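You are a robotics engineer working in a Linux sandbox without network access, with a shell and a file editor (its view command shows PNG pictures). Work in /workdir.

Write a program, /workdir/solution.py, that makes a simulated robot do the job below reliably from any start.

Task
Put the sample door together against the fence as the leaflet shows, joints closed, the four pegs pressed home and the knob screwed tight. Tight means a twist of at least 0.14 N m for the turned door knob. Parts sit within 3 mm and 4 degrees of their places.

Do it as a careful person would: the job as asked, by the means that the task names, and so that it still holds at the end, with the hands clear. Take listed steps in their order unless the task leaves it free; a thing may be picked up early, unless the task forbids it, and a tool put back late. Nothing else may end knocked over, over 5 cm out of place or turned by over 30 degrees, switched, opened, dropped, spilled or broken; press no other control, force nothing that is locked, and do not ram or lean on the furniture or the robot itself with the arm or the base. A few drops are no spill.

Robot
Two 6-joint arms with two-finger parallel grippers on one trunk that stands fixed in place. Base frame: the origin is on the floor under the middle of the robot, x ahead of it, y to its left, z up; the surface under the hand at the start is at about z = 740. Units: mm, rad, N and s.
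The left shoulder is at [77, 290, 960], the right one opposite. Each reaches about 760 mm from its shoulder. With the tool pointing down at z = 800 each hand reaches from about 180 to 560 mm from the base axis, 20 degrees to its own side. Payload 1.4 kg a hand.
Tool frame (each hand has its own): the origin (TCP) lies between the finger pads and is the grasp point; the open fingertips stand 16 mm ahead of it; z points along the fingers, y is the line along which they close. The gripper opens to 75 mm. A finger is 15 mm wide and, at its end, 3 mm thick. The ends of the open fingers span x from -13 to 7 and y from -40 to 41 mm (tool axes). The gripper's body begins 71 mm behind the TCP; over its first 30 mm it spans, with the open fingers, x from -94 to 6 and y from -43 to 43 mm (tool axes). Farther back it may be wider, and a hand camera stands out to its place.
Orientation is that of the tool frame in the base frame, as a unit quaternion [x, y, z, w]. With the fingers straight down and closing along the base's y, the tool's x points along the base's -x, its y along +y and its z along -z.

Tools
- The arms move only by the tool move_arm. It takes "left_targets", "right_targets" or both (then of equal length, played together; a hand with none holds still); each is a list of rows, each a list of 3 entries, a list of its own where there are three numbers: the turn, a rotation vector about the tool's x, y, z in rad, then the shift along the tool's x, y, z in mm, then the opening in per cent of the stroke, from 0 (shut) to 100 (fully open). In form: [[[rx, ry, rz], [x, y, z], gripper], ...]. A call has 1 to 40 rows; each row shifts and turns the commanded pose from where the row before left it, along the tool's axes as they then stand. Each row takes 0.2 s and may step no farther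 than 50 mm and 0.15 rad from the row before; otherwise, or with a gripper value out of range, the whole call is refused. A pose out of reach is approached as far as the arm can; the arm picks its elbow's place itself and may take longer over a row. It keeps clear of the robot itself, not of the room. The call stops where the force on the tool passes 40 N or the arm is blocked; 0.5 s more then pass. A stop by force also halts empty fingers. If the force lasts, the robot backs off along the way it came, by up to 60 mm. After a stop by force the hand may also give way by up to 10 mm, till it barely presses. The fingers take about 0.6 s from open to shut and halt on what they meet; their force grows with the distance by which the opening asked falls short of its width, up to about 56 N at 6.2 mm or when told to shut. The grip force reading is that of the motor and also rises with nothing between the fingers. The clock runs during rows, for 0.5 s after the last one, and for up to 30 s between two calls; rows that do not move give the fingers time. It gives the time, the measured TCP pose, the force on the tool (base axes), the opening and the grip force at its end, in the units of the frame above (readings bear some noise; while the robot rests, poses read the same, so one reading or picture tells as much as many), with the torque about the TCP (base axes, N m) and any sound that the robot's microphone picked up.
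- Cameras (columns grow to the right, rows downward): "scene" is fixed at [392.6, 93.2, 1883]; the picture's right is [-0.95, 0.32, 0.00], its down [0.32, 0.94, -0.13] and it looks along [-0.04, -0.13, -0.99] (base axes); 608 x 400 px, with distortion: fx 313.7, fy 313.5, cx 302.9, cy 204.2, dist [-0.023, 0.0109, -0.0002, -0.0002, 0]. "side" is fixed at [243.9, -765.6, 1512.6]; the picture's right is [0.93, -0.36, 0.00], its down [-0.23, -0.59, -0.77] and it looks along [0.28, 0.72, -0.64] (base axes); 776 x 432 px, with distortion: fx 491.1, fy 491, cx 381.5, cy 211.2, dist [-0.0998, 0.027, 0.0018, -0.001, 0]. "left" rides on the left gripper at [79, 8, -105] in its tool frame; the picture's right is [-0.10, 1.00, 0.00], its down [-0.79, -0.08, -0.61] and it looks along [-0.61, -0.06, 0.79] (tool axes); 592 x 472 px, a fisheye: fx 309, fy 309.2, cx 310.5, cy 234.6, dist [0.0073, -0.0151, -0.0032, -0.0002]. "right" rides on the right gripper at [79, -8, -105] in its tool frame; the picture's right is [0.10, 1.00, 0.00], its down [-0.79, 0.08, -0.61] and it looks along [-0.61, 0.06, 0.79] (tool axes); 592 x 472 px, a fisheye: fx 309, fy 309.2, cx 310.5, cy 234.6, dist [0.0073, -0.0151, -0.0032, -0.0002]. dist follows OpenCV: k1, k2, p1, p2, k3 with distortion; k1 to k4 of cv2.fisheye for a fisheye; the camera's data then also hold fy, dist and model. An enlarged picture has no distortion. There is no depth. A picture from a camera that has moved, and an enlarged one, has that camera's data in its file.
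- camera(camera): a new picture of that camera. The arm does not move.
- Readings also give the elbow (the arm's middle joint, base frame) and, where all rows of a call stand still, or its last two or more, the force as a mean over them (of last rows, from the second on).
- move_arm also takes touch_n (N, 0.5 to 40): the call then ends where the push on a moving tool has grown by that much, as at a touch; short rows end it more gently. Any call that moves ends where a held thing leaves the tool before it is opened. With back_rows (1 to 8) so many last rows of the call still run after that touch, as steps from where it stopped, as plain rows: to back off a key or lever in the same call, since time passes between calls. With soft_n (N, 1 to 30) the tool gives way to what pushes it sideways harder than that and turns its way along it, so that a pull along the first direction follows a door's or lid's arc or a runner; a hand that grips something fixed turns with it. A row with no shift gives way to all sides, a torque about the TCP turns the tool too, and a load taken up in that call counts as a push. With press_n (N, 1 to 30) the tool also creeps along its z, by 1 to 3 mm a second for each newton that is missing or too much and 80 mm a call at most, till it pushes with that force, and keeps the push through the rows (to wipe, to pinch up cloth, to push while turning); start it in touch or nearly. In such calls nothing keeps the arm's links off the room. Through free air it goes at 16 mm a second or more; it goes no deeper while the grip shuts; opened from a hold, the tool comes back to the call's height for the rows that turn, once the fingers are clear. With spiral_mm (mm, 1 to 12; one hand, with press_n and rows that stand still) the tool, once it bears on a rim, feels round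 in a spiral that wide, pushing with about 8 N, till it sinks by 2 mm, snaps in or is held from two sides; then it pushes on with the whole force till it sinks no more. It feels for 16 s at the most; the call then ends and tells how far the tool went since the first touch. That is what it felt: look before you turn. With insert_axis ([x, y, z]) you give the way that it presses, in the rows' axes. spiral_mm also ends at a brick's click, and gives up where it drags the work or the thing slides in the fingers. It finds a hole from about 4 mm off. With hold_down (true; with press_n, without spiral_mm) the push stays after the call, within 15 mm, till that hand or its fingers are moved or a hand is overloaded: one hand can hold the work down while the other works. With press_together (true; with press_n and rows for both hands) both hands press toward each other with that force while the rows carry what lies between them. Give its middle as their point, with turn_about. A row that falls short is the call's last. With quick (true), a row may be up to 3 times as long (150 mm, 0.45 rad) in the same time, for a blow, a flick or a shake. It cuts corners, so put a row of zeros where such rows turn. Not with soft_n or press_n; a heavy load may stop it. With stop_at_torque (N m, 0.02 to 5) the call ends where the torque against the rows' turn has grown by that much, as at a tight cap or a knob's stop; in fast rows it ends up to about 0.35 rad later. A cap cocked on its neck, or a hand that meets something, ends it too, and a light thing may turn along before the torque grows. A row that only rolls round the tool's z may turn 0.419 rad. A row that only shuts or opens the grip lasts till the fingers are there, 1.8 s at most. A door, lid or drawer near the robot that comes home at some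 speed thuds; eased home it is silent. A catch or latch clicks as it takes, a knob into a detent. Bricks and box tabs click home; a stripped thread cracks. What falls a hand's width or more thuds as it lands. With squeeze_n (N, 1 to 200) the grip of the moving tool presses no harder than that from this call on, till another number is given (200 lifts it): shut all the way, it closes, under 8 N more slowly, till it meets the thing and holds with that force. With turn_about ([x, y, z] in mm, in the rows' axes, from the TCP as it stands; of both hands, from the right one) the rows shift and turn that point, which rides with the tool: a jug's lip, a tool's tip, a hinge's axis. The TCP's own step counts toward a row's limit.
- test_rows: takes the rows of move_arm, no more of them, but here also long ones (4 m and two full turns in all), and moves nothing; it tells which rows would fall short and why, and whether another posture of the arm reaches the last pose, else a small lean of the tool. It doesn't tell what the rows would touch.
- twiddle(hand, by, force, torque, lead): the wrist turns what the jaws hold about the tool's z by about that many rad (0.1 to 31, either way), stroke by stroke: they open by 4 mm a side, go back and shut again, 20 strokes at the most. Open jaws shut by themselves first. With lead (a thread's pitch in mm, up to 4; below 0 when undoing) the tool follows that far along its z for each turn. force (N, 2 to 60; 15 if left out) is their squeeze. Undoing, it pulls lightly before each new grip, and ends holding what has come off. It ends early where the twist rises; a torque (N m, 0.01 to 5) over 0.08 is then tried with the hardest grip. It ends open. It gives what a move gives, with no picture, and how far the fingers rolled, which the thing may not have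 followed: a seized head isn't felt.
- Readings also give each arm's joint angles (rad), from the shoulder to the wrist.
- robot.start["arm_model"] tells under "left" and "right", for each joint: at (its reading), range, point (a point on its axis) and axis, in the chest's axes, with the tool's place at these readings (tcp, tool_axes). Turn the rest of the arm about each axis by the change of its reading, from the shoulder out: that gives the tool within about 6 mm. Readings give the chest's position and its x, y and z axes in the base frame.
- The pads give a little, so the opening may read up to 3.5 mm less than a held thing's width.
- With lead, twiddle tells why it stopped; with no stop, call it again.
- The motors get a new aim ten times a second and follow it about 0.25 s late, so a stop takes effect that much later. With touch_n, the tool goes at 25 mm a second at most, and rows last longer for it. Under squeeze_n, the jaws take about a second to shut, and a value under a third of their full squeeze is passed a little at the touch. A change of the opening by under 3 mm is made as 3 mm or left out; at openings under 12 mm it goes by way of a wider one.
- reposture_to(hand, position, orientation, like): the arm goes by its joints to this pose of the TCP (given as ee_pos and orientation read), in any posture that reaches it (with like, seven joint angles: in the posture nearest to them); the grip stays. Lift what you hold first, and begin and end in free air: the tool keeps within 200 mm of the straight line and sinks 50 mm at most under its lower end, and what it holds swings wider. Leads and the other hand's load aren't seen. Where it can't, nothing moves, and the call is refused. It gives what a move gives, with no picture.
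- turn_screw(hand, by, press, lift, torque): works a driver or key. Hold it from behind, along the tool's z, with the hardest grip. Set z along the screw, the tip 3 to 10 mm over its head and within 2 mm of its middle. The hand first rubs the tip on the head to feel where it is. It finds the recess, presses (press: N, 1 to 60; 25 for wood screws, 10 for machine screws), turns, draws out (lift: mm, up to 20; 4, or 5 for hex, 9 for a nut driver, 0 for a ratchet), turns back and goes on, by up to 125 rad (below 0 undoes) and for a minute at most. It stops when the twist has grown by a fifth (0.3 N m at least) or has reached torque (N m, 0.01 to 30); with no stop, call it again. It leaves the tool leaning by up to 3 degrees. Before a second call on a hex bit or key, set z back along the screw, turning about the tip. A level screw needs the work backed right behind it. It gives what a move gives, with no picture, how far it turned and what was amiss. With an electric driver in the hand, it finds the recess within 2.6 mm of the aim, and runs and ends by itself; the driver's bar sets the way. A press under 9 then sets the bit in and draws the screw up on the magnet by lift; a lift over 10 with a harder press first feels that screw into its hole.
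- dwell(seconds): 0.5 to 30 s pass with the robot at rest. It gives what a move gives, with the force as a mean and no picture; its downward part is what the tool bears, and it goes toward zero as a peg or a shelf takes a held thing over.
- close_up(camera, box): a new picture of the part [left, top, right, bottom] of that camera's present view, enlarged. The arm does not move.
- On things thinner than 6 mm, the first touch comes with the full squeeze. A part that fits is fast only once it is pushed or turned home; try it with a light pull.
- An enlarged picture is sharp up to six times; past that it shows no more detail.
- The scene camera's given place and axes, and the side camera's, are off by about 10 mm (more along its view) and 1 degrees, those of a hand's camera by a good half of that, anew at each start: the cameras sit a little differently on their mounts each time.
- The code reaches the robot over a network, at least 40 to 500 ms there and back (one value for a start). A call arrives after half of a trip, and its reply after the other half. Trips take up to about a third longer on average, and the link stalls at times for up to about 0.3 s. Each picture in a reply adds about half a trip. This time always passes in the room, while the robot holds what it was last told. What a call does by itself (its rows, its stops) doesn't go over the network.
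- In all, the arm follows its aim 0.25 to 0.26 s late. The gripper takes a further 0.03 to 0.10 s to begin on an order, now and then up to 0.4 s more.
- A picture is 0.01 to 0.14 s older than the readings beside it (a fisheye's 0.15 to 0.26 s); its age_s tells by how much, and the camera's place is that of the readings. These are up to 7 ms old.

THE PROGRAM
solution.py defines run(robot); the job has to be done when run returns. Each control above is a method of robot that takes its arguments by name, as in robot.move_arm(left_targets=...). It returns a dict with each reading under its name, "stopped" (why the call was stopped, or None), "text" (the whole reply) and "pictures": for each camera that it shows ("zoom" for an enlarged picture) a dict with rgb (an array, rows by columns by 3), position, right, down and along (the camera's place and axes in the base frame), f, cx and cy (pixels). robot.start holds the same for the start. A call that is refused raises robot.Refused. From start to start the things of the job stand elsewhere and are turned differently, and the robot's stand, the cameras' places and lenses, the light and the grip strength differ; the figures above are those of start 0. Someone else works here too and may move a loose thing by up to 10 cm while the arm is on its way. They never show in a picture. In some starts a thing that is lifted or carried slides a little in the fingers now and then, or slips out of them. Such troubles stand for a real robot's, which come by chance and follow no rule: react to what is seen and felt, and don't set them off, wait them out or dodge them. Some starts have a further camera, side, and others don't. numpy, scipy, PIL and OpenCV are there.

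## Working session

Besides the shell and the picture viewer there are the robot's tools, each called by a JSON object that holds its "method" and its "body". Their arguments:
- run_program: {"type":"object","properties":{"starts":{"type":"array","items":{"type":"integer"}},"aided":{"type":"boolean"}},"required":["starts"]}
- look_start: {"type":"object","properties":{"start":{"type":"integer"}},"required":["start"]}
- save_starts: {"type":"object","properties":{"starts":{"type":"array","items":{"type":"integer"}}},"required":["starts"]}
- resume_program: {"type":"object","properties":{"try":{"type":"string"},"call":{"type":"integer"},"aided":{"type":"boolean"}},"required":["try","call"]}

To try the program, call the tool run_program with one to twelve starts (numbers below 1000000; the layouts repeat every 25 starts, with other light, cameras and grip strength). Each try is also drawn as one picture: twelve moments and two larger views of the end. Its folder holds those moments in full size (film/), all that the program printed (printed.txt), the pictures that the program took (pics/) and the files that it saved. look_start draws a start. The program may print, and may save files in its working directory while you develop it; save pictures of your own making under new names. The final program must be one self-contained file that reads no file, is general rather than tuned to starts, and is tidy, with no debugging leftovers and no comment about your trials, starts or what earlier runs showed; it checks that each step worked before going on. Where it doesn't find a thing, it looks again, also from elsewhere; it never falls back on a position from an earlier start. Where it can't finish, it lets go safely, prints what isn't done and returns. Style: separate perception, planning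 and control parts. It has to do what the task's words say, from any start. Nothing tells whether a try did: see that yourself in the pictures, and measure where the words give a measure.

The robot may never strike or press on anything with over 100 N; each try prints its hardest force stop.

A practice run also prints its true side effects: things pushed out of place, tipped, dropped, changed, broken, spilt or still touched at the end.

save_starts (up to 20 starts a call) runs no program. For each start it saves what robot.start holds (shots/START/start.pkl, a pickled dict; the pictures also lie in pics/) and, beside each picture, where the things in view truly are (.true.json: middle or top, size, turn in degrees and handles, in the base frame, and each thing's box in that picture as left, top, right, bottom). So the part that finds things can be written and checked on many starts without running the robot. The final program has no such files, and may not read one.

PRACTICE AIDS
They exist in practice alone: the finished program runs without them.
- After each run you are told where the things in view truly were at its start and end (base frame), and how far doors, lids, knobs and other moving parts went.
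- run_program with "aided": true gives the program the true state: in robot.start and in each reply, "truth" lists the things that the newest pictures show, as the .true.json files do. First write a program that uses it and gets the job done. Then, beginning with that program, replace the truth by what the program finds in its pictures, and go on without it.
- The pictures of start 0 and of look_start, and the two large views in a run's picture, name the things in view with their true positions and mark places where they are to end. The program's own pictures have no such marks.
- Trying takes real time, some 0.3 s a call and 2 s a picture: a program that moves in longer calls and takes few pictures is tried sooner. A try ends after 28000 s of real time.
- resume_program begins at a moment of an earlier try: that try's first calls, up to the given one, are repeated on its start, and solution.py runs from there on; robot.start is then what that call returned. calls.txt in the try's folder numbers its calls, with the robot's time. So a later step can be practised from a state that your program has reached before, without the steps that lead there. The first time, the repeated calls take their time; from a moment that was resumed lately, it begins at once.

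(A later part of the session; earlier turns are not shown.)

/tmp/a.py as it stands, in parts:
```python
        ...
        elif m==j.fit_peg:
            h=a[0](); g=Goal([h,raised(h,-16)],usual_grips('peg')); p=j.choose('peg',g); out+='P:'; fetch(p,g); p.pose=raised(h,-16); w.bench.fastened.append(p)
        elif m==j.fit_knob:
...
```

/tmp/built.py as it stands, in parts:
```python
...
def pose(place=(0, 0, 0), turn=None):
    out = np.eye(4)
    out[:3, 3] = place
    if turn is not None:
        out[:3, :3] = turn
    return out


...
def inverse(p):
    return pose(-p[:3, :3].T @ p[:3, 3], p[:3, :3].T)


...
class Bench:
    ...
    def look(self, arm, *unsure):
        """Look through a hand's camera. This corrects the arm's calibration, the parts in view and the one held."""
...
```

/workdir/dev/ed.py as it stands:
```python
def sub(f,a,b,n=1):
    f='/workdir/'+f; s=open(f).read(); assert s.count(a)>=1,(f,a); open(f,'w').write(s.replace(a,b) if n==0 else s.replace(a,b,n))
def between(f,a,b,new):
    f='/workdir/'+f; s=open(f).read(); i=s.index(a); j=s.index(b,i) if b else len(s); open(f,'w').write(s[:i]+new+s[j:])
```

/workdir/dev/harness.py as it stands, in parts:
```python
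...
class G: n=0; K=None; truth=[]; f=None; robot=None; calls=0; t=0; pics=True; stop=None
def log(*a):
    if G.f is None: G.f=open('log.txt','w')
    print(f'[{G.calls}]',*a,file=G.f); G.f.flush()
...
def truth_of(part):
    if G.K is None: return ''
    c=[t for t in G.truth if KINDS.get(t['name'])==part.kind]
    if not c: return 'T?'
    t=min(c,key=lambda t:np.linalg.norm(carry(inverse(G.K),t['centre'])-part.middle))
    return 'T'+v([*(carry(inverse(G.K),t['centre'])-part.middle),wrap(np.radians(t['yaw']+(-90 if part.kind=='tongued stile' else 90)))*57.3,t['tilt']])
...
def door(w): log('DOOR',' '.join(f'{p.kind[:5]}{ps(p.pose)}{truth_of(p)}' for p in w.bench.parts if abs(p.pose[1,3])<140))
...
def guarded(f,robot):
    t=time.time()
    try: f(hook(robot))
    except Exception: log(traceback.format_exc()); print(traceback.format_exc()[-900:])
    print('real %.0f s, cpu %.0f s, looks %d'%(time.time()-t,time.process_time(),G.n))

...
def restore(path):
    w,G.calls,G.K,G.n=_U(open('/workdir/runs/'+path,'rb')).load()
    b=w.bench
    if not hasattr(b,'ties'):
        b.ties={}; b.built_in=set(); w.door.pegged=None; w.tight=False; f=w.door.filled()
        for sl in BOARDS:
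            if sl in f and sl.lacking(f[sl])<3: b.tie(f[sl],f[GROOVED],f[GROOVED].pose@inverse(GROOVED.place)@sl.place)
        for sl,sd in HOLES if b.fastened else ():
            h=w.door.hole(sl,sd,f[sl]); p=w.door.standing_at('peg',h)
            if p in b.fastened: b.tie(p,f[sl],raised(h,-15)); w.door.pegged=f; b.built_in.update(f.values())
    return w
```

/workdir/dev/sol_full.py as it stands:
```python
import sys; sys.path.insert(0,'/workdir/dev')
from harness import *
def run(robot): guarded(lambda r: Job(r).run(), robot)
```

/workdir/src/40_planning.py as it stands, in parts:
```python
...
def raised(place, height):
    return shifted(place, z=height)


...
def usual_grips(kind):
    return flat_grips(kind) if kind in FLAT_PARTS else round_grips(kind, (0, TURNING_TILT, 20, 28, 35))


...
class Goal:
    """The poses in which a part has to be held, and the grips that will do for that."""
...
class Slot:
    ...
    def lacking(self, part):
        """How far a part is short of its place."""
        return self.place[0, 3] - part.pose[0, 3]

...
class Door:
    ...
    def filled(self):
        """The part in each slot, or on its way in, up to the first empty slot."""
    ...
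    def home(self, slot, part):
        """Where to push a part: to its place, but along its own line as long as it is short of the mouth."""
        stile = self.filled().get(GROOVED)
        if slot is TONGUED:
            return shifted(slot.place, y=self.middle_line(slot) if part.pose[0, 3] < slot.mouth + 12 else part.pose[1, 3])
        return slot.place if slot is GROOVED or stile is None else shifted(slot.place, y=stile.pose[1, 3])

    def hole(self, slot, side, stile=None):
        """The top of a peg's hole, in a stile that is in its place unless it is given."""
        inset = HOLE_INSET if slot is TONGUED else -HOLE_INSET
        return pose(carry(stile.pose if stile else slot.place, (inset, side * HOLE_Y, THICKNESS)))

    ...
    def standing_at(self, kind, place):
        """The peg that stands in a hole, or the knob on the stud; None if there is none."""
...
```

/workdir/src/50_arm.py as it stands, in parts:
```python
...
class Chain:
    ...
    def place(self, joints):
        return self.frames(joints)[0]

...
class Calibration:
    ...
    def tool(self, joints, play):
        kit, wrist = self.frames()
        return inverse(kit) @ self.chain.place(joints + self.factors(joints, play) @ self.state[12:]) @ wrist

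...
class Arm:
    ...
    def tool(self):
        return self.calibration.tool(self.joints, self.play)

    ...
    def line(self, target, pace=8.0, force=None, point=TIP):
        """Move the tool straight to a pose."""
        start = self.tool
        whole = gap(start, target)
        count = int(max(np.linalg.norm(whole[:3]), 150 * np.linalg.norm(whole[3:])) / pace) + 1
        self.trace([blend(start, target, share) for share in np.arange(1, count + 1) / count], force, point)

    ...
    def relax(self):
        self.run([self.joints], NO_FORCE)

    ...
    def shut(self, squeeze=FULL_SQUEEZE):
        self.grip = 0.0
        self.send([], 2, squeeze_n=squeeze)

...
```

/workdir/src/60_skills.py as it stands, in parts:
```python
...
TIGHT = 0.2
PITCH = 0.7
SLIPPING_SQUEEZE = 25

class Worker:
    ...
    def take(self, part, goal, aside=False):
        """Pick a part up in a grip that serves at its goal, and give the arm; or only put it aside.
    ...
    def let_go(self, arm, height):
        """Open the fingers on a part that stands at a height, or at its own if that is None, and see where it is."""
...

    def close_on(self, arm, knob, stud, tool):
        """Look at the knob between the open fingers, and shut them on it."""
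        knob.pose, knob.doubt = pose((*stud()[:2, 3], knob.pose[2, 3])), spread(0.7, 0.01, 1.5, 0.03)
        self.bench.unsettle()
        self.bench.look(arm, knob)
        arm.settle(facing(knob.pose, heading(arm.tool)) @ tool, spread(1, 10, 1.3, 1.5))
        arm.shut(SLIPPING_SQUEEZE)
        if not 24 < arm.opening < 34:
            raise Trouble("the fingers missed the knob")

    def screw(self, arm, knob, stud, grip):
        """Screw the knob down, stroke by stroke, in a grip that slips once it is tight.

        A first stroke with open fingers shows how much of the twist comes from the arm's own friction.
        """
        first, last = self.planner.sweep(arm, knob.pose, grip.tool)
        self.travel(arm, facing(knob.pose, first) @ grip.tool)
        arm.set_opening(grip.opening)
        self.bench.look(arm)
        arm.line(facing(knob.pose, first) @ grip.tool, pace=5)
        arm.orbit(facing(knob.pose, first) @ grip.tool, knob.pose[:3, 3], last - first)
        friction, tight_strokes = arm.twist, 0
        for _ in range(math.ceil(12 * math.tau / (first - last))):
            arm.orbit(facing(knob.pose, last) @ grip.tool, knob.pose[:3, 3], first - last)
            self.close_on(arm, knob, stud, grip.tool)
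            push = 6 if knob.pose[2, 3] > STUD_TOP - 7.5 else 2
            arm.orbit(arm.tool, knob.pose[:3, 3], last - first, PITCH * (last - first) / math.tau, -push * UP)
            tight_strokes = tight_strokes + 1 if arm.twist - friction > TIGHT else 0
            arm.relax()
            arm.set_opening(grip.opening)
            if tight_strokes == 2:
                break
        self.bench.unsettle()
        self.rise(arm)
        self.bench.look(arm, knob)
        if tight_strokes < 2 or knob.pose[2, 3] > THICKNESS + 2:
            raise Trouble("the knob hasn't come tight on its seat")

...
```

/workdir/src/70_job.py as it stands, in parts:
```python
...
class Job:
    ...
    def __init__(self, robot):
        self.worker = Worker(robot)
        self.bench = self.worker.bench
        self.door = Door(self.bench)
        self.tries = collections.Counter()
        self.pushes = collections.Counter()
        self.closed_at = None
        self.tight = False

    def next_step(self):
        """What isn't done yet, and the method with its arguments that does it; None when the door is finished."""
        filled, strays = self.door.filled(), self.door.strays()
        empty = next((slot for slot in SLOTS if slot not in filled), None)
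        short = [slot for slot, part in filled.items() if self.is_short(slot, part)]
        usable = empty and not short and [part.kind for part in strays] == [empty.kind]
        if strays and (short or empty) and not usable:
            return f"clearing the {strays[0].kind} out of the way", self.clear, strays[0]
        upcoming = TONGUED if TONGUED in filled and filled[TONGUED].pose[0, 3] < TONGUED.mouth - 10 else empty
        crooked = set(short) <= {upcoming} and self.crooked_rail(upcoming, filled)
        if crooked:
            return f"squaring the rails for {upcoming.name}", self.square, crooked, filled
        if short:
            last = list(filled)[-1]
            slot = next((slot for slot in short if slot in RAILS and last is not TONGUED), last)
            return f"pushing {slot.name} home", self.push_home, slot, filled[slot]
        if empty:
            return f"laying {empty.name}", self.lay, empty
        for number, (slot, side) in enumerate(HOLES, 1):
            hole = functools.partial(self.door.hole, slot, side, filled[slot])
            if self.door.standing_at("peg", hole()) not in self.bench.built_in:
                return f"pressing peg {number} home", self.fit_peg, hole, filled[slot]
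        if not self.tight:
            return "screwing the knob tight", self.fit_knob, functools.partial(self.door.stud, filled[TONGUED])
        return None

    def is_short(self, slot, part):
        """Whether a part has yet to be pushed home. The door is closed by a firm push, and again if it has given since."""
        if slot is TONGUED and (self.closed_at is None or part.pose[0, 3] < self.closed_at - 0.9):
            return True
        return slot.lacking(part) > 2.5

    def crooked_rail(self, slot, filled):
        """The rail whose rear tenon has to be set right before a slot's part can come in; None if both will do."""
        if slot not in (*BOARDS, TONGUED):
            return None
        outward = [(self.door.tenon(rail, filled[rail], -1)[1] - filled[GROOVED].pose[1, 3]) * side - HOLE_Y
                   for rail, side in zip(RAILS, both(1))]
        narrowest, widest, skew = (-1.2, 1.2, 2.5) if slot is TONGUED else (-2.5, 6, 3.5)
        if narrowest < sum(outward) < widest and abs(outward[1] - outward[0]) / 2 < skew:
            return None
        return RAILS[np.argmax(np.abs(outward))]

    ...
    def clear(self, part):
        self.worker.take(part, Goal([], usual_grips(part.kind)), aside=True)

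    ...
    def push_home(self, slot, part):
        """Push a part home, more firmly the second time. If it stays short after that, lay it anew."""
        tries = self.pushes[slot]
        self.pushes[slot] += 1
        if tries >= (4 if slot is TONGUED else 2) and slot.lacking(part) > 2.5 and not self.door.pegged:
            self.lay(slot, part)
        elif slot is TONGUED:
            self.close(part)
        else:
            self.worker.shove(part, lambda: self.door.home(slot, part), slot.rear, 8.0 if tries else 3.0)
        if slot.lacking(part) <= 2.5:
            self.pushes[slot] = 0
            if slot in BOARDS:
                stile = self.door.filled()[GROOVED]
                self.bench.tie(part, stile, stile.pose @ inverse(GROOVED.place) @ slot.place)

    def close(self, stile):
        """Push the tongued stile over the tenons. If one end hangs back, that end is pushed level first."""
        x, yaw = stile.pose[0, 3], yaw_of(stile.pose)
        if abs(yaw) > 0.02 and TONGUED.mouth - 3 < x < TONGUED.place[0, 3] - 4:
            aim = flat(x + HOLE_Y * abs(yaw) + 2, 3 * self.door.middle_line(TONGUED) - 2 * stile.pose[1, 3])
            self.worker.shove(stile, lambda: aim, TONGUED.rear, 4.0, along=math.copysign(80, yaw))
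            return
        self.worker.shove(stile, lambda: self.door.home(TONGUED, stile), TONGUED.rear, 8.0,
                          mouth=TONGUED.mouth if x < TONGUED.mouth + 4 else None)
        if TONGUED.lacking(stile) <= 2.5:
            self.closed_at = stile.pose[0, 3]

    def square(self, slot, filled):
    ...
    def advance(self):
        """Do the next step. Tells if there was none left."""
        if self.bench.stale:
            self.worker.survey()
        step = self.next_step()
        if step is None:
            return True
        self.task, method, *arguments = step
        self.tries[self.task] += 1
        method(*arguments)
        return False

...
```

```bash
cd /workdir && cp /tmp/a.py dev/plan_test.py && sed -i 's/w.bench.fastened.append(p)/w.bench.built_in.add(p)/g; s/round_grips(.knob.,(0,))/round_grips("knob",(TURNING_TILT,))/; s/p.pose=raised(h,-11); w.bench.built_in.add(p)/p.pose=raised(h,-11); w.bench.built_in.add(p); j.tight=True; out+=" sweep "+v([np.degrees(np.subtract(*w.planner.sweep(a,p.pose,g.grips[0].tool))) for a in w.arms],0)/' dev/plan_test.py && (python3 dev/plan_test.py > /tmp/plan.txt 2>&1 &) 
cat > solution.py <<'E'
import sys; sys.path.insert(0,'/workdir/dev')
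from harness import *
def main(robot):
    j=restore('025_start9/cp_655.pkl'); w=j.worker; b=j.bench
    f=j.door.filled(); hole=j.door.hole(TONGUED,-1,f[TONGUED]); peg=j.door.standing_at('peg',hole)
    b.ties.pop(peg,0)
    goal = Goal([hole, raised(hole, PEG_SEAT - THICKNESS)], usual_grips("peg"))
    arm=w.take(peg,goal); start=arm.tool; cal=pickle.dumps((arm.calibration.state,arm.calibration.covariance))
    def peek(t):
        b.look(arm); arm.calibration.state,arm.calibration.covariance=pickle.loads(cal); log('PEEK',t,truth_of(peg),[ (x['centre'][2]) for x in G.truth if 'peg' in x['name'] or 'tongued' in x['name']])
    for F in (0,1,2,3,5):
        arm.line(raised(start,1),2,F*UP,arm.hold[:3,3]); peek(F)
        if arm.tool[2,3]>start[2,3]+5: break
    arm.line(start,2,NO_FORCE); peek('back')
    for F in (2,5,10,15,20,25,30,35):
        arm.line(raised(start,-1),2,-F*UP,arm.hold[:3,3]); peek(-F)
    arm.relax(); peek('relaxed')
    for F in (0,1,2,3,5):
        arm.line(raised(start,1),2,F*UP,arm.hold[:3,3]); peek(F)
        if arm.tool[2,3]>start[2,3]+5: break
    arm.line(start,2,NO_FORCE); arm.line(raised(start,-1),2,-10*UP,arm.hold[:3,3]); arm.relax(); w.let_go(arm,None); b.tie(peg,f[TONGUED],raised(hole,-15))
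    j.run(); door(j)
def run(robot): guarded(main,robot)
E
```

```text
(no output)
```

{"method": "resume_program", "body": {"try": "025_start9", "call": 655, "aided": true}}

```text
start 9: the program ran to its end; ended at 1526 s after 235 calls; force stops 0; side effects: none; picture: runs/030_start9/film.png
truly, at the start (base frame, mm): tongued stile middle [394.0, -325.0, 771.0], turned 90.0 degrees; tenoned rail middle [550.0, -235.0, 766.0], turned -90.0 degrees; tenoned rail middle [550.0, -310.0, 766.0], turned -90.0 degrees; tongued board middle [400.0, 275.0, 766.0], turned -90.0 degrees; tongued board middle [474.0, 275.0, 766.0], turned -90.0 degrees; tongued board middle [560.0, 277.0, 766.0], turned 95.0 degrees; tongued board middle [622.0, 275.0, 766.0], turned -90.0 degrees; walnut peg middle [515.0, -405.0, 776.0], turned 0.0 degrees; walnut peg middle [553.0, -405.0, 776.0], turned 0.0 degrees; walnut peg middle [591.0, -405.0, 776.0], turned 0.0 degrees; walnut peg middle [629.0, -405.0, 776.0], turned 0.0 degrees; turned door knob middle [457.0, -381.0, 771.0], turned 119.0 degrees; sample door kit board middle [510.0, -30.0, 755.0], turned -90.0 degrees
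truly, at the end (base frame, mm): tongued stile middle [443.0, -30.0, 771.0], turned 90.0 degrees; tenoned rail middle [531.0, 81.0, 766.0], turned 90.0 degrees; tenoned rail middle [531.0, -141.0, 766.0], turned -90.0 degrees; tongued board middle [588.0, -30.0, 766.0], turned -90.0 degrees; tongued board middle [552.0, -29.0, 766.0], turned -90.0 degrees; tongued board middle [516.0, -29.0, 766.0], turned -90.0 degrees; tongued board middle [480.0, -29.0, 766.0], turned -90.0 degrees; walnut peg middle [616.0, -140.0, 778.0], turned 20.0 degrees; walnut peg middle [617.0, 80.0, 777.0], turned 59.0 degrees; walnut peg middle [446.0, -140.0, 777.0], turned 36.0 degrees; walnut peg middle [446.0, 80.0, 778.0], turned 74.0 degrees; turned door knob middle [440.0, -30.0, 789.0], turned -75.0 degrees
Not done: pushing the tongued stile home and the steps after it.
real 812 s, cpu 39 s, looks 235
```

```bash
cd /workdir && cat /tmp/plan.txt; grep -E "PEEK|=====|STOP|TROUBLE|heard|sound" runs/030_start9/log.txt | cut -c1-200; grep -E "orbit" runs/030_start9/log.txt | cut -c1-170
```

```text
0 (460 20)  R:r10 pl28r R:r20S(-60 30 90)l10 pr28r B:l0 pl15r B:l0 pr15r B:l0 pr15r B:l0 pr15r sqr20l20 T:r10 pr15r P:r28 P:r11S(-40 -150 0)l28 P:r11 P:r28 K:r11 sweep (220 220) 7s
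1 (460 20)  R:r10 pl28r R:r10S(-120 -30 90)l10 pr28r B:l0 pl15r B:l0 pl15r B:l0 pl15r B:l0S(-120 210 0)l10 pl15r sqr20l20 T:r10 pr15r P:r28 P:r11S(-40 -150 0)l28 P:r11 P:r28 K:r11 sweep (220 220) 9s
2 (510 -30)  R:r20 pr28r R:r20S(-80 30 90)l20 pl28r B:l10 pr32r B:l10 pr25r B:l10 pl25r B:Dl40r0>l10 pl25r sqr27l27 T:r10 pl25r P:r35 P:r20S(-80 -150 0)l35 P:r28 P:r35 K:r11 sweep (220 220) 8s
3 (510 20)  R:r20 pl28r R:r20S(-100 30 90)l10 pl28r B:l0 pl32r B:l0 pl25r B:l0 pl25r B:Dl40r0>l0 pl25r sqr27l27 T:r10 pl25r P:r35 P:r20S(-60 -150 0)l35 P:r28 P:r35 K:r11 sweep (220 220) 8s
4 (510 20)  ? pl40r R:r20 pl28r R:r20S(-120 -30 90)l10 pl28r B:l10 pl32r B:l10 pl25r B:l0 pl25r B:Dl40r0>l0 pl25r sqr27l27 T:r10 pr25r P:r35 P:r20S(-60 -150 0)l35 P:r28 P:r35 K:r11 sweep (220 220) 9s
5 (460 -130)  R:r10 pr28r R:r30 pl28r B:l20 pr15r B:l20 pr15r B:l20 pr15r B:l30 pr15r sqr20l20 T:r0 pl15r P:r20 P:r35 P:r20 P:r28 K:r11 sweep (0 220) 2s
6 (460 -30)  C:l0S(-120 300 180) R:r10 pl28r R:r10S(-80 30 90)l10 pr28r B:l10 pr15r B:l10 pr15r B:l10 pr15r B:l10 pr15r sqr20r20 T:r0 pl15r P:r28 P:r11S(-40 -150 0)l35 P:r11 P:r20 K:r11 sweep (220 220) 8s
7 (510 -80)  R:r20 pr28r R:r10S(-80 30 90)l20 pr28r B:l20 pr25r B:l20 pr25r B:l20 pr25r B:Dl40r0>l20 pl25r sqr27l27 T:r0 pl25r P:r28 P:r20S(-120 -90 0)l35 P:r28 P:r35 K:r11 sweep (0 220) 8s
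8 (510 -80)  C:r19S(-120 0 0) C:l20S(-100 300 0) R:r20 pr28r R:r10S(-80 30 90)l20 pr28r B:l20 pr25r B:l20 pr25r B:l20 pr25r B:Dl40r0>l20 pr25r sqr27l27 T:r0 pl25r P:r28 P:r20S(-120 -90 0)l35 P:r28 P:r35 K:r11 sweep (0 220) 12s
9 (510 -30)  ? pr40r R:r20 pr28r R:r20S(-80 30 90)l20 pl28r B:l10 pr32r B:l10 pr25r B:l10 pl25r B:Dl40r0>l10 pl25r sqr27l27 T:r0 pl25r P:r35 P:r20S(-80 -150 0)l35 P:r28 P:r35 K:r11 sweep (220 220) 8s
10 (510 -30)  R:r20 pr28r R:r20S(-80 30 90)l20 pr28r B:l10 pr32r B:l10 pr25r B:l10 pl25r B:Dl40r0>l10 pl25r sqr27l27 T:r0 pl25r P:r35 P:r20S(-80 -150 0)l35 P:r28 P:r35 K:r11 sweep (220 220) 9s
11 (460 -30)  R:r10 pl28r R:r10S(-80 30 90)l10 pr28r B:l10 pr15r B:l10 pl15r B:l10 pl15r B:l10 pl15r sqr20l20 T:r0 pl15r P:r28 P:r11S(-40 -150 0)l35 P:r11 P:r20 K:r11 sweep (220 220) 7s
12 (510 70)  R:r20 pl28r R:r20S(-120 -60 90)l10 pl28r B:l40S(-120 120 180)l0 pl25r B:l0 pl25r B:l0 pl25r B:Dl40r0>l0 pl25r sqr27l27 T:r18S(-120 -270 0)r20 pl25r P:r35 P:r20S(-20 -150 0)l28 P:r20 P:r35 K:r11S(-120 -90 0)l11 sweep (220 0) 16s
13 (460 20)  R:r10 pl28r R:r20S(-60 30 90)l10 pr28r B:l0 pl15r B:l0 pl15r B:l0 pl15r B:l17S(-120 300 0)l0 pl15r sqr20l20 T:r0 pr15r P:r28 P:r11S(-40 -150 0)l28 P:r11 P:r28 K:r11 sweep (220 220) 10s
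14 (510 -30)  C:l0S(-120 270 180) R:r20 pr28r R:r20S(-80 30 90)l20 pl28r B:l10 pr32r B:l10 pr25r B:l10 pl25r B:Dl40r0>l10 pl25r sqr27l27 T:r0 pl25r P:r35 P:r20S(-80 -150 0)l35 P:r28 P:r35 K:r11 sweep (220 220) 9s
15 (510 20)  C:l0r4S(-120 270 180) R:r20 pr28r R:r20S(-100 30 90)l10 pl28r B:l10 pl32r B:l10 pl25r B:l0 pl25r B:Dl40r0>l0 pl25r sqr27l27 T:r10 pl25r P:r35 P:r20S(-60 -150 0)l35 P:r28 P:r35 K:r11 sweep (220 220) 10s
16 (460 -30)  R:r10 pl28r R:r30 pr28r B:l10 pr15r B:l10 pr15r B:l10 pr15r B:l10 pr15r sqr20l20 T:r10 pl15r P:r28 P:r11S(-40 -150 0)l35 P:r11 P:r20 K:r11 sweep (220 220) 4s
17 (510 -80)  R:r20 pr28r R:r10S(-80 30 90)l20 pr28r B:l20 pr25r B:l20 pr25r B:l20 pr25r B:Dl40r0>l20 pr25r sqr27l27 T:r0 pl25r P:r28 P:r20S(-120 -90 0)l35 P:r28 P:r35 K:r11 sweep (0 220) 8s
18 (510 20)  R:r20 pr28r R:r20S(-100 30 90)l10 pl28r B:l10 pl32r B:l10 pl25r B:l0 pl25r B:Dl40r0>l0 pl25r sqr27l27 T:r10 pr25r P:r35 P:r20S(-60 -150 0)l35 P:r28 P:r35 K:r11 sweep (220 220) 8s
19 (510 -30)  R:r20S(-100 -120 -90)r0 pr28r R:r20S(-80 30 90)l20 pl28r B:l10 pr32r B:l10 pr25r B:l10 pl25r B:Dl40r0>l10 pl25r sqr27l27 T:r0 pr25r P:r35 P:r20S(-80 -150 0)l35 P:r28 P:r35 K:r11 sweep (220 220) 12s
20 (460 -30)  R:r10 pl28r R:r10S(-80 30 90)l10 pr28r B:l10 pr15r B:l10 pl15r B:l10 pl15r B:l10 pl15r sqr20l20 T:r0 pl15r P:r28 P:r11S(-40 -150 0)l35 P:r11 P:r20 K:r11 sweep (220 220) 6s
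21 (510 -80)  R:r20 pr28r R:r10S(-80 30 90)l20 pl28r B:l20 pr25r B:l20 pr25r B:l20 pr25r B:Dl40r0>l20 pl25r sqr27l27 T:r0 pl25r P:r28 P:r20S(-120 -90 0)l35 P:r28 P:r35 K:r11 sweep (0 220) 8s
22 (510 20)  R:r20 pl28r R:r20S(-100 30 90)l10 pl28r B:l0 pl32r B:l10 pl25r B:l0 pr25r B:Dl40r0>l0 pr25r sqr27l27 T:r10 pr25r P:r35 P:r20S(-60 -150 0)l35 P:r28 P:r35 K:r11 sweep (220 220) 8s
23 (460 70)  R:r10 pl28r R:r20S(-120 -30 90)l10 pl28r B:l0 pl15r B:l0 pl15r B:l0 pr15r B:l0 pr15r sqr20l20 T:r10 pr15r P:r28 P:r11S(-40 -150 0)l20 P:r11 P:r35 K:r11 sweep (220 220) 7s
24 (510 -80)  R:r20 pr28r R:r10S(-80 30 90)l20 pr28r B:l20 pr25r B:l20 pr25r B:l20 pr25r B:Dl40r0>l20 pr25r sqr27l27 T:r0 pl25r P:r28 P:r20S(-120 -90 0)l35 P:r28 P:r35 K:r11 sweep (0 220) 8s
[666] PEEK 0 T(1.2 0.4 -0.6 124.0 0.0) [772.0, 766.0, 766.0, 766.0, 766.0, 778.0, 777.0, 777.0, 778.0]
[668] PEEK 1 T(1.2 0.3 -0.7 124.0 0.0) [772.0, 766.0, 766.0, 766.0, 766.0, 778.0, 777.0, 777.0, 778.0]
[670] PEEK 2 T(1.2 0.2 -0.4 124.0 0.0) [772.0, 766.0, 766.0, 766.0, 766.0, 778.0, 777.0, 777.0, 778.0]
[672] PEEK 3 T(1.1 0.2 -0.0 124.0 0.0) [772.0, 766.0, 766.0, 766.0, 766.0, 778.0, 777.0, 778.0, 778.0]
[674] PEEK 5 T(1.1 0.2 -0.1 124.0 0.0) [772.0, 766.0, 766.0, 766.0, 766.0, 778.0, 777.0, 778.0, 778.0]
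[676] PEEK back T(1.1 -0.0 -0.0 124.0 0.0) [771.0, 766.0, 766.0, 766.0, 766.0, 778.0, 777.0, 777.0, 778.0]
[678] PEEK -2 T(1.1 -0.1 0.1 124.0 0.0) [771.0, 766.0, 766.0, 766.0, 766.0, 778.0, 777.0, 777.0, 778.0]
[680] PEEK -5 T(1.1 -0.2 0.2 124.0 0.0) [771.0, 766.0, 766.0, 766.0, 766.0, 778.0, 777.0, 777.0, 778.0]
[682] PEEK -10 T(1.2 -0.1 0.2 124.0 0.0) [771.0, 766.0, 766.0, 766.0, 766.0, 778.0, 777.0, 777.0, 778.0]
[684] PEEK -15 T(1.1 -0.3 -0.4 124.0 0.0) [771.0, 766.0, 766.0, 766.0, 766.0, 778.0, 777.0, 776.0, 778.0]
[686] PEEK -20 T(1.2 -0.1 0.3 124.0 0.0) [771.0, 766.0, 766.0, 766.0, 766.0, 778.0, 777.0, 777.0, 778.0]
[688] PEEK -25 T(0.8 -0.5 0.3 125.0 0.0) [771.0, 766.0, 766.0, 766.0, 766.0, 778.0, 777.0, 776.0, 778.0]
[690] PEEK -30 T(0.8 -0.3 -0.3 125.0 0.0) [771.0, 766.0, 766.0, 766.0, 766.0, 778.0, 777.0, 776.0, 778.0]
[692] PEEK -35 T(0.9 -0.3 0.2 125.0 1.0) [771.0, 766.0, 766.0, 766.0, 766.0, 778.0, 777.0, 776.0, 778.0]
[694] PEEK relaxed T(2.1 0.2 2.1 126.0 1.0) [771.0, 766.0, 766.0, 766.0, 766.0, 778.0, 777.0, 777.0, 778.0]
[696] PEEK 0 T(2.2 0.4 1.8 126.0 1.0) [772.0, 766.0, 766.0, 766.0, 766.0, 778.0, 777.0, 778.0, 778.0]
[698] PEEK 1 T(0.4 0.2 0.6 126.0 1.0) [772.0, 766.0, 766.0, 766.0, 766.0, 778.0, 777.0, 778.0, 778.0]
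[700] PEEK 2 T(0.3 0.0 0.4 126.0 1.0) [772.0, 766.0, 766.0, 766.0, 766.0, 778.0, 777.0, 778.0, 778.0]
[702] PEEK 3 T(0.6 0.1 0.4 126.0 1.0) [774.0, 766.0, 767.0, 767.0, 767.0, 778.0, 777.0, 780.0, 778.0]
[704] PEEK 5 T(0.7 -0.1 0.3 126.0 1.0) [774.0, 766.0, 767.0, 767.0, 767.0, 778.0, 777.0, 780.0, 778.0]
[710] ===== pushing the tongued stile home t=1116 real=161
[723] ===== screwing the knob tight t=1136 real=186
[831] ===== pushing the tongued stile home t=1427 real=678
[840] ===== pushing the tongued stile home t=1444 real=703
[851] ===== pushing the tongued stile home t=1460 real=725
[860] ===== pushing the tongued stile home t=1474 real=745
[869] ===== pushing the tongued stile home t=1488 real=765
[878] ===== pushing the tongued stile home t=1502 real=787
[744] orbit -220 -> (-74.6 4.9 49.0 -64.2 11.1) lag(0.3 3.9 0.6 0.8 -0.6 1.5) tw 0.07 M(-0.08 0.09 0.07) F(-2.2 -2.9 7.3) w29.6 g60.1 load (-73.7 4.2 21.2 -179.3 0.2)
[755] orbit -220 -> (-75.0 6.1 50.9 -68.5 10.8) lag(0.1 1.7 -0.8 0.8 -0.6 1.1) tw 0.02 M(0.02 -0.06 0.02) F(-4.1 -3.4 0.9) w47.6 g0.1
[756] orbit 220 -> (-68.0 1.0 51.2 149.4 10.6) lag(-0.1 1.6 -0.6 1.1 0.5 -1.3) tw -0.02 M(0.08 -0.02 -0.02) F(-3.3 -0.9 1.0) w47.6 g0.0
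[761] orbit -220 -> (-74.2 4.0 49.6 -72.8 11.1) lag(0.1 3.5 -0.0 1.0 -0.6 1.8) tw 0.05 M(-0.08 0.06 0.05) F(-2.8 -3.2 5.9) w29.8 g22.7
[764] orbit 220 -> (-67.8 -3.5 49.9 149.0 11.1) lag(-0.2 1.8 -1.1 1.1 0.6 -1.2) tw -0.04 M(0.07 0.00 -0.04) F(-3.7 -2.4 0.0) w46.8 g0.0
[769] orbit -220 -> (-76.0 6.1 49.9 -69.4 11.0) lag(0.0 3.5 -0.0 1.0 -0.8 1.5) tw 0.11 M(-0.14 0.09 0.11) F(-2.3 -2.7 5.8) w29.8 g23.4
[772] orbit 220 -> (-68.2 -2.4 50.0 149.6 11.0) lag(-0.3 1.8 -0.9 1.0 0.7 -1.0) tw -0.01 M(0.05 -0.01 -0.01) F(-2.6 -2.1 1.2) w46.8 g0.1
[776] orbit -220 -> (-75.4 5.1 49.5 -69.2 11.3) lag(0.0 2.3 -0.8 1.3 -0.6 1.9) tw 0.06 M(-0.08 0.02 0.06) F(-2.2 -1.6 1.7) w29.8 g23.2
[779] orbit 220 -> (-68.9 -2.9 49.0 149.5 11.3) lag(-0.3 1.6 -0.7 0.8 0.7 -1.0) tw -0.07 M(0.02 -0.03 -0.07) F(-4.4 -3.0 0.1) w46.8 g0.0
[784] orbit -220 -> (-75.6 7.0 47.2 -68.0 10.4) lag(-0.1 2.1 -0.5 1.0 -0.5 1.5) tw 0.06 M(-0.11 0.02 0.06) F(-3.1 -1.3 1.6) w29.8 g22.0
[787] orbit 220 -> (-69.4 -4.9 48.2 149.2 11.0) lag(-0.3 1.8 -1.2 1.0 0.6 -1.2) tw -0.02 M(0.06 0.01 -0.02) F(-3.4 -2.1 1.0) w46.8 g0.0
[792] orbit -220 -> (-74.7 4.9 49.0 -66.2 11.7) lag(-0.3 2.1 -0.4 0.8 -0.9 1.8) tw 0.04 M(-0.02 0.00 0.04) F(-3.7 -2.6 0.9) w29.6 g22.7
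[795] orbit 220 -> (-68.7 -1.8 47.4 150.1 11.0) lag(-0.2 1.8 -1.2 1.2 0.7 -0.8) tw -0.03 M(0.04 -0.02 -0.03) F(-4.0 -3.0 1.1) w46.8 g0.0
[799] orbit -220 -> (-75.9 5.7 46.7 -68.8 11.2) lag(0.1 2.2 -0.7 0.9 -0.8 1.7) tw 0.06 M(-0.05 0.03 0.06) F(-4.1 -3.2 2.5) w29.8 g22.9
[802] orbit 220 -> (-69.8 -3.3 47.5 149.6 11.2) lag(-0.2 1.7 -1.1 0.9 0.7 -1.0) tw -0.06 M(0.04 0.00 -0.06) F(-3.9 -3.0 0.4) w46.8 g0.0
[806] orbit -220 -> (-76.4 6.4 46.2 -65.9 11.2) lag(-0.0 2.4 -0.9 1.5 -0.8 1.8) tw 0.10 M(0.00 0.02 0.10) F(-1.8 -1.9 1.7) w29.8 g22.8
[809] orbit 220 -> (-68.1 -2.3 47.2 149.5 10.9) lag(-0.2 1.8 -1.0 1.2 0.7 -1.1) tw 0.00 M(0.03 0.00 0.00) F(-2.9 -2.4 1.5) w46.8 g0.1
[813] orbit -220 -> (-75.8 5.3 47.1 -70.9 11.6) lag(0.1 1.9 -0.2 0.6 -0.9 1.7) tw 0.07 M(0.02 -0.01 0.07) F(-2.6 -3.3 2.4) w29.8 g22.2
[816] orbit 220 -> (-69.2 -3.5 46.6 149.6 11.0) lag(-0.3 1.7 -1.1 1.0 0.7 -1.0) tw -0.03 M(0.02 -0.01 -0.03) F(-3.6 -1.9 0.3) w46.8 g0.1
[820] orbit -220 -> (-76.1 6.2 44.7 -66.0 11.4) lag(-0.1 1.8 0.0 0.9 -1.0 2.7) tw 0.24 M(0.00 -0.09 0.24) F(-3.2 -3.6 1.7) w30.0 g24.3
[823] orbit 220 -> (-70.0 -3.6 46.1 149.7 11.1) lag(-0.3 1.7 -1.0 0.8 0.7 -1.0) tw -0.04 M(0.03 0.00 -0.04) F(-3.1 -2.0 -0.1) w46.8 g0.0
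[827] orbit -220 -> (-75.2 5.2 43.1 -64.6 11.2) lag(-0.2 1.9 -0.6 1.6 -0.8 2.8) tw 0.25 M(0.05 -0.04 0.25) F(-2.6 -1.9 1.5) w30.0 g22.8
```

```bash
cd /workdir && grep -hE "heard|sound" runs/0[12]*/log.txt runs/0*/printed.txt 2>/dev/null | cut -c1-200 | head; awk -F'[][]' '$2>=827' runs/030_start9/log.txt | cut -c1-250 | head -70
```

```text
[37] twiddle {'hand': 'right', 'by': 12, 'force': 15, 'torque': 0.2, 'lead': 1.0} STOP: the grip shut on nothing [('t', 115.1), ('heard', 'thud'), ('fingers rolled', 1.745), ('strokes', 2)]
[827] orbit -220 -> (-75.2 5.2 43.1 -64.6 11.2) lag(-0.2 1.9 -0.6 1.6 -0.8 2.8) tw 0.25 M(0.05 -0.04 0.25) F(-2.6 -1.9 1.5) w30.0 g22.8
[830] line (-74.8 5.8 77.0 -64.9 11.2) err (1.2 1.4 1.4 0.3 -0.2 -0.2) F(-0.4 0.2 -1.2)
[831] look #223 r (-75.9 3.8 76.6 -64.9 11.5) sh 0.89/720 d(0.1 -0.6 1.0 -0.0 -0.0 -0.2) n1 | knob (-72.5 0.5 18.1 0.0 0.0) 0.89/61 T(0.5 1.5 -0.1 14.0 0.0)
[831] DOOR groov(111.6 0.4 0.1 -0.6 0.0)T(-0.6 -0.4 -0.1 -1.0 0.0) rail(17.4 -112.6 -0.0 -0.4 0.0)T(-0.4 2.6 0.0 -1.0 0.0) rail(21.7 111.0 -0.1 179.2 0.1)T(-0.7 1.0 0.1 179.0 0.0) board(74.6 0.8 0.1 -0.6 0.0)T(-1.1 -0.8 -0.1 -1.0 0.0) board(38.6 1.2 
[831] ===== pushing the tongued stile home t=1427 real=678
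[832] swing r (-112.5 1.6 77.1 -1.6 32.0) err (-0.8 2.2 0.6 0.4 -0.1 0.4)
[833] look #224 r (-111.3 -1.8 76.0 -2.0 31.8) sh 0.78/1475 d(0.4 -1.3 -0.5 0.1 0.2 -0.1) n1 | tongued (-72.5 1.2 0.1 -1.3 0.0) 0.92/344 T(-0.0 0.8 -0.6 -1.0 0.0)
[833] inspect tongued stile (-72.5 1.2 0.1 -1.3 0.0)
[835] line (-111.9 2.1 21.6 -1.3 32.0) err (-0.4 0.1 -0.3 0.0 0.1 0.1) F(0.5 -0.1 1.1)
[836] line (-103.5 1.2 21.5 -0.0 32.0) err (4.9 -4.9 -0.0 -0.2 -0.3 -0.7) F(-4.0 -2.9 2.6)
[837] line (-107.4 1.2 21.5 -0.0 32.0) err (-3.8 -4.7 -1.5 -1.0 0.7 -0.1) F(-4.5 3.2 -1.0) f(8 0 0)
[838] line (-109.4 6.2 25.5 0.1 32.0) err (-1.8 1.8 1.6 -0.0 -0.0 0.0) F(0.6 -1.1 -1.8)
[839] line (-107.6 4.4 77.2 0.0 32.0) err (-0.2 -0.5 -0.5 -0.0 0.0 -0.2) F(0.3 0.2 -1.7)
[840] look #225 r (-106.6 5.6 78.4 0.3 32.2) sh 0.79/1351 d(0.8 0.7 0.7 0.0 -0.2 0.0) n1 | tongued (-69.6 0.8 -0.0 -0.1 0.0) 0.90/325 T(0.1 -0.8 -0.5 0.0 0.0)
[840] DOOR groov(113.1 0.3 0.1 -0.6 0.0)T(-0.1 -0.3 -0.1 0.0 0.0) rail(17.5 -111.7 -0.1 0.1 0.0)T(3.5 0.7 0.1 0.0 0.0) rail(21.8 110.9 -0.1 179.4 0.1)T(-0.8 0.1 0.1 -180.0 0.0) board(76.1 0.7 0.1 -0.6 0.0)T(-0.6 -0.7 -0.1 0.0 0.0) board(40.1 1.1 0.1 
[840] ===== pushing the tongued stile home t=1444 real=703
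[841] swing r (-109.1 0.8 77.4 -0.1 32.0) err (0.0 -2.8 -0.3 -0.3 -0.0 -0.3)
[842] look #226 r (-110.0 4.2 77.2 0.4 31.9) sh 0.80/1359 d(-0.9 0.6 -0.5 -0.0 0.1 0.2) n1 | tongued (-69.7 0.2 0.0 -0.1 0.0) 0.93/323 T(0.2 -0.2 -0.5 0.0 0.0)
[842] inspect tongued stile (-69.7 0.2 0.0 -0.1 0.0)
[844] line (-109.1 0.3 21.5 -0.1 32.0) err (1.3 -2.0 -0.7 -0.2 -0.1 -0.3) F(1.0 0.2 2.2)
[846] settle 2x left (-0.1 -1.2 -1.0 -0.2 -0.0 -0.4)
[847] line (-103.5 1.5 21.5 0.0 32.0) err (2.7 0.1 0.3 0.1 -0.0 -0.4) F(-4.0 -2.5 1.6)
[848] line (-105.1 1.5 21.5 0.0 32.0) err (-1.2 0.1 -0.7 -0.0 0.2 -0.0) F(-11.2 -1.9 0.6) f(8 0 0)
[849] line (-109.9 1.4 25.5 0.0 32.0) err (-0.5 3.3 2.0 0.2 -0.3 0.4) F(2.7 2.2 -1.1)
[850] line (-109.4 -1.9 77.4 -0.3 31.7) err (0.4 -0.1 -0.8 0.0 -0.0 -0.2) F(0.6 0.3 -1.1)
[851] look #227 r (-109.1 -2.6 78.4 -0.2 31.7) sh 0.81/1340 d(0.7 -0.8 0.2 -0.1 -0.1 -0.1) n1 | tongued (-69.7 0.4 0.0 -0.0 0.0) 0.95/324 T(0.2 -0.4 -0.5 0.0 0.0)
[851] DOOR groov(114.0 0.3 0.1 -0.6 0.0)T(-1.0 -0.3 -0.1 0.0 0.0) rail(17.5 -111.3 -0.1 0.2 0.0)T(3.5 0.3 0.1 0.0 0.0) rail(21.7 111.2 -0.1 179.6 0.1)T(-0.7 -0.1 0.1 -180.0 0.0) board(77.0 0.7 0.1 -0.6 0.0)T(-1.5 -0.6 -0.1 0.0 0.0) board(41.0 1.0 0.1
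[851] ===== pushing the tongued stile home t=1460 real=725
[852] swing r (-109.1 0.4 77.4 -0.0 32.0) err (-0.7 1.4 0.8 -0.2 0.1 0.2)
[853] look #228 r (-108.1 -0.9 77.1 -0.2 32.2) sh 0.82/1334 d(0.4 0.1 0.5 0.1 -0.1 -0.0) n1 | tongued (-69.7 0.4 0.0 -0.0 0.0) 0.96/323 T(0.2 -0.4 -0.5 0.0 0.0)
[853] inspect tongued stile (-69.7 0.4 0.0 -0.0 0.0)
[855] line (-109.2 0.5 21.5 -0.0 32.0) err (-0.1 1.0 0.9 -0.0 -0.1 0.5) F(1.6 0.1 2.0)
[856] line (-103.5 -0.7 21.5 0.0 32.0) err (2.3 -2.0 0.5 0.1 -0.1 -0.1) F(-2.3 -2.0 1.6)
[857] line (-104.8 -0.7 21.5 0.0 32.0) err (-1.4 -2.4 -1.4 -0.1 0.5 -0.1) F(-5.3 3.0 -1.3) f(8 0 0)
[858] line (-109.2 1.7 25.5 0.1 32.0) err (-1.7 1.5 1.6 -0.0 -0.1 0.3) F(2.2 1.9 -1.3)
[859] line (-107.5 0.2 77.4 -0.2 31.9) err (-0.1 -0.0 -0.6 -0.1 0.1 -0.1) F(-0.2 -0.8 -2.3)
[860] look #229 r (-107.6 0.6 77.8 -0.1 31.9) sh 0.81/1345 d(-0.2 0.4 -0.3 0.1 0.1 -0.0) n1 | tongued (-69.6 0.5 0.0 -0.0 0.0) 0.95/323 T(0.1 -0.5 -0.5 0.0 0.0)
[860] DOOR groov(114.3 0.3 0.1 -0.5 0.0)T(-1.3 -0.3 -0.1 0.0 0.0) rail(17.5 -111.5 -0.1 0.2 0.0)T(3.5 0.5 0.1 0.0 0.0) rail(21.7 111.2 -0.1 179.7 0.1)T(-0.7 -0.2 0.1 -180.0 0.0) board(77.3 0.6 0.1 -0.5 0.0)T(-1.8 -0.6 -0.1 0.0 0.0) board(41.3 0.9 0.1
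[860] ===== pushing the tongued stile home t=1474 real=745
[861] swing r (-109.1 0.5 77.4 -0.0 32.0) err (-0.7 0.3 0.1 -0.1 -0.1 0.2)
[862] look #230 r (-108.5 -0.2 77.1 -0.1 31.8) sh 0.82/1334 d(-0.1 -0.4 -0.2 -0.1 0.0 0.0) n1 | tongued (-69.7 0.4 0.0 -0.1 0.0) 0.95/323 T(0.2 -0.4 -0.5 0.0 0.0)
[862] inspect tongued stile (-69.7 0.4 0.0 -0.1 0.0)
[864] line (-109.2 0.4 21.5 -0.1 32.0) err (-0.5 0.5 -0.5 -0.2 0.1 0.1) F(0.7 -0.1 1.3)
[865] line (-103.5 -0.0 21.5 0.0 32.0) err (1.9 -2.2 0.6 -0.2 0.2 -0.2) F(-2.3 -1.9 0.8)
[866] line (-104.4 -0.0 21.5 0.0 32.0) err (-0.9 -3.0 -1.7 -0.3 0.5 -0.1) F(-8.1 0.0 -2.1) f(8 0 0)
[867] line (-109.2 3.1 25.5 0.1 32.0) err (-1.6 2.6 1.3 0.2 -0.2 0.4) F(2.2 2.1 -1.5)
[868] line (-107.7 0.5 77.4 -0.3 31.8) err (-0.1 0.1 -0.5 -0.2 0.2 -0.1) F(0.2 0.6 -2.6)
[869] look #231 r (-107.5 0.7 78.1 -0.2 32.1) sh 0.82/1346 d(0.2 0.3 0.2 0.1 -0.1 -0.1) n1 | tongued (-69.5 0.8 0.0 0.0 0.0) 0.95/323 T(0.0 -0.8 -0.5 0.0 0.0)
[869] DOOR groov(114.2 0.3 0.1 -0.4 0.0)T(-1.2 -0.3 -0.1 0.0 0.0) rail(17.5 -111.4 -0.1 0.2 0.0)T(3.5 0.4 0.1 0.0 0.0) rail(21.7 111.4 -0.1 179.7 0.1)T(-0.7 -0.4 0.1 -180.0 0.0) board(77.2 0.6 0.1 -0.4 0.0)T(-1.7 -0.6 -0.1 0.0 0.0) board(41.2 0.8 0.1
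[869] ===== pushing the tongued stile home t=1488 real=765
[870] swing r (-109.0 0.8 77.3 0.0 32.0) err (0.1 1.0 0.8 0.1 -0.1 0.1)
[871] look #232 r (-109.2 -0.6 76.3 -0.1 31.9) sh 0.81/1329 d(-0.1 -0.4 -0.2 -0.1 0.0 0.0) n1 | tongued (-69.6 0.5 0.0 -0.0 0.0) 0.94/322 T(0.1 -0.5 -0.5 0.0 0.0)
[871] inspect tongued stile (-69.6 0.5 0.0 -0.0 0.0)
[873] line (-109.1 0.5 21.5 -0.0 32.0) err (0.1 0.5 -0.6 0.2 -0.1 0.1) F(0.7 -0.3 1.5)
[874] line (-103.5 -0.0 21.5 0.0 32.0) err (1.6 -4.0 -0.3 -0.1 0.0 -0.3) F(-3.3 -2.4 1.9)
[875] line (-104.0 -0.0 21.5 0.0 32.0) err (-0.6 -4.0 -1.5 -0.3 0.4 -0.1) F(-6.1 2.3 0.4) f(8 0 0)
[876] line (-109.3 4.1 25.5 0.1 32.0) err (-2.4 1.7 1.3 -0.0 -0.0 0.1) F(2.5 2.3 -2.3)
[877] line (-106.9 2.4 77.3 -0.1 32.0) err (0.4 0.2 -0.2 -0.1 0.1 -0.1) F(-0.5 -0.5 -1.1)
[878] look #233 r (-107.1 2.6 77.8 -0.0 32.1) sh 0.81/1366 d(0.1 0.4 0.3 0.1 -0.0 -0.0) n1 | tongued (-69.5 1.1 -0.0 -0.0 0.0) 0.91/322 T(-0.0 -1.1 -0.5 0.0 0.0)
[878] DOOR groov(114.4 0.5 0.1 -0.4 0.0)T(-1.4 -0.5 -0.1 0.0 0.0) rail(17.5 -111.5 -0.1 0.2 0.0)T(3.5 0.5 0.1 0.0 0.0) rail(21.7 111.5 -0.1 179.8 0.1)T(-0.7 -0.5 0.1 -180.0 0.0) board(77.4 0.7 0.1 -0.4 0.0)T(-1.9 -0.7 -0.1 0.0 0.0) board(41.4 1.0 0.1
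[878] ===== pushing the tongued stile home t=1502 real=787
[879] swing r (-108.9 1.1 77.3 -0.0 32.0) err (1.2 1.0 0.4 0.1 -0.2 0.2)
[880] look #234 r (-110.3 -0.1 76.5 -0.3 31.7) sh 0.80/1339 d(-0.2 -0.2 -0.4 -0.0 0.1 -0.0) n1 | tongued (-69.6 0.6 0.0 -0.0 0.0) 0.93/322 T(0.1 -0.6 -0.5 0.0 0.0)
[880] inspect tongued stile (-69.6 0.6 0.0 -0.0 0.0)
[882] line (-109.1 0.6 21.5 -0.0 32.0) err (0.2 0.0 -0.4 0.2 -0.1 -0.0) F(0.3 -0.2 1.2)
[883] line (-103.5 0.5 21.5 0.0 32.0) err (1.8 -4.4 -0.4 -0.2 0.0 -0.4) F(-3.4 -1.9 1.4)
[884] line (-104.3 0.5 21.5 0.0 32.0) err (-0.9 -3.6 -1.1 -0.6 0.6 -0.1) F(-6.3 3.6 -0.9) f(8 0 0)
[885] line (-109.1 4.3 25.5 0.1 32.0) err (-2.0 1.2 0.8 -0.3 -0.0 0.3) F(-0.5 -1.4 -1.6)
[886] line (-107.2 3.1 77.3 -0.2 32.0) err (-0.6 -0.9 -1.2 -0.3 0.2 -0.1) F(-0.5 -0.8 -1.4)
[887] look #235 r (-106.5 4.3 78.9 -0.1 32.2) sh 0.82/1349 d(0.1 0.3 0.4 0.0 -0.1 0.0) n1 | tongued (-69.4 1.4 -0.0 -0.0 0.0) 0.91/322 T(-0.1 -1.4 -0.5 0.0 0.0)
```

```bash
cd /workdir
python3 - <<'E'
import sys; sys.path.insert(0,'dev')
from ed import *
sub('src/60_skills.py','SLIPPING_SQUEEZE = 25','SLIPPING_SQUEEZE = 32')
sub('src/60_skills.py','def close_on(self, arm, knob, stud, tool):','def close_on(self, arm, knob, stud, tool, squeeze):')
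sub('src/60_skills.py','arm.shut(SLIPPING_SQUEEZE)','arm.shut(squeeze)')
sub('src/60_skills.py','friction, tight_strokes = arm.twist, 0','friction, squeeze, tight_strokes = arm.twist, SLIPPING_SQUEEZE, 0')
sub('src/60_skills.py','self.close_on(arm, knob, stud, grip.tool)','self.close_on(arm, knob, stud, grip.tool, squeeze)')
sub('src/60_skills.py','''            tight_strokes = tight_strokes + 1 if arm.twist - friction > TIGHT else 0
''','''            tight_strokes = tight_strokes + 1 if arm.twist - friction > TIGHT else 0
            if not tight_strokes and knob.pose[2, 3] < THICKNESS + 1 and arm.twist - friction > TIGHT / 2:
                squeeze += 6
''')
between('src/70_job.py','    def is_short(self','    def crooked_rail','''    def short_slots(self, filled):
        """The slots whose parts have yet to be pushed home.

        The tongued stile takes all others along. It is closed by a firm push, and again if it has given since.
        """
        if TONGUED in filled and filled[TONGUED].pose[0, 3] > TONGUED.mouth:
            return [TONGUED] if self.closed_at is None or filled[TONGUED].pose[0, 3] < self.closed_at - 0.9 else []
        return [slot for slot, part in filled.items() if slot.lacking(part) > 2.5]

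''')
sub('src/70_job.py','short = [slot for slot, part in filled.items() if self.is_short(slot, part)]','short = self.short_slots(filled)')
sub('src/70_job.py','''            if slot in BOARDS:
                stile = self.door.filled()[GROOVED]
                self.bench.tie(part, stile, stile.pose @ inverse(GROOVED.place) @ slot.place)
''','''            filled = self.door.filled()
            for held in RAILS if slot is TONGUED else {slot} & {*BOARDS}:
                self.bench.tie(filled[held], filled[GROOVED], filled[GROOVED].pose @ inverse(GROOVED.place) @ held.place)
''')
sub('src/70_job.py','''        if TONGUED.lacking(stile) <= 2.5:
            self.closed_at = stile.pose[0, 3]
''','''        if TONGUED.lacking(stile) <= 2:
            self.closed_at = min(stile.pose[0, 3], TONGUED.place[0, 3] + 0.3)
''')
sub('src/70_job.py','''        self.tries[self.task] += 1
        method''','''        if self.task not in self.begun:
            self.begun.add(self.task)
            self.tries.clear()
        self.tries[self.task] += 1
        method''')
sub('src/70_job.py','''        self.tries = collections.Counter()
''','''        self.begun = set()
        self.tries = collections.Counter()
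''')
sub('dev/harness.py',"    b=w.bench\n","    b=w.bench\n    if not hasattr(w,'begun'): w.begun=set()\n")
E
cp dev/sol_full.py solution.py
```

```text
(no output)
```

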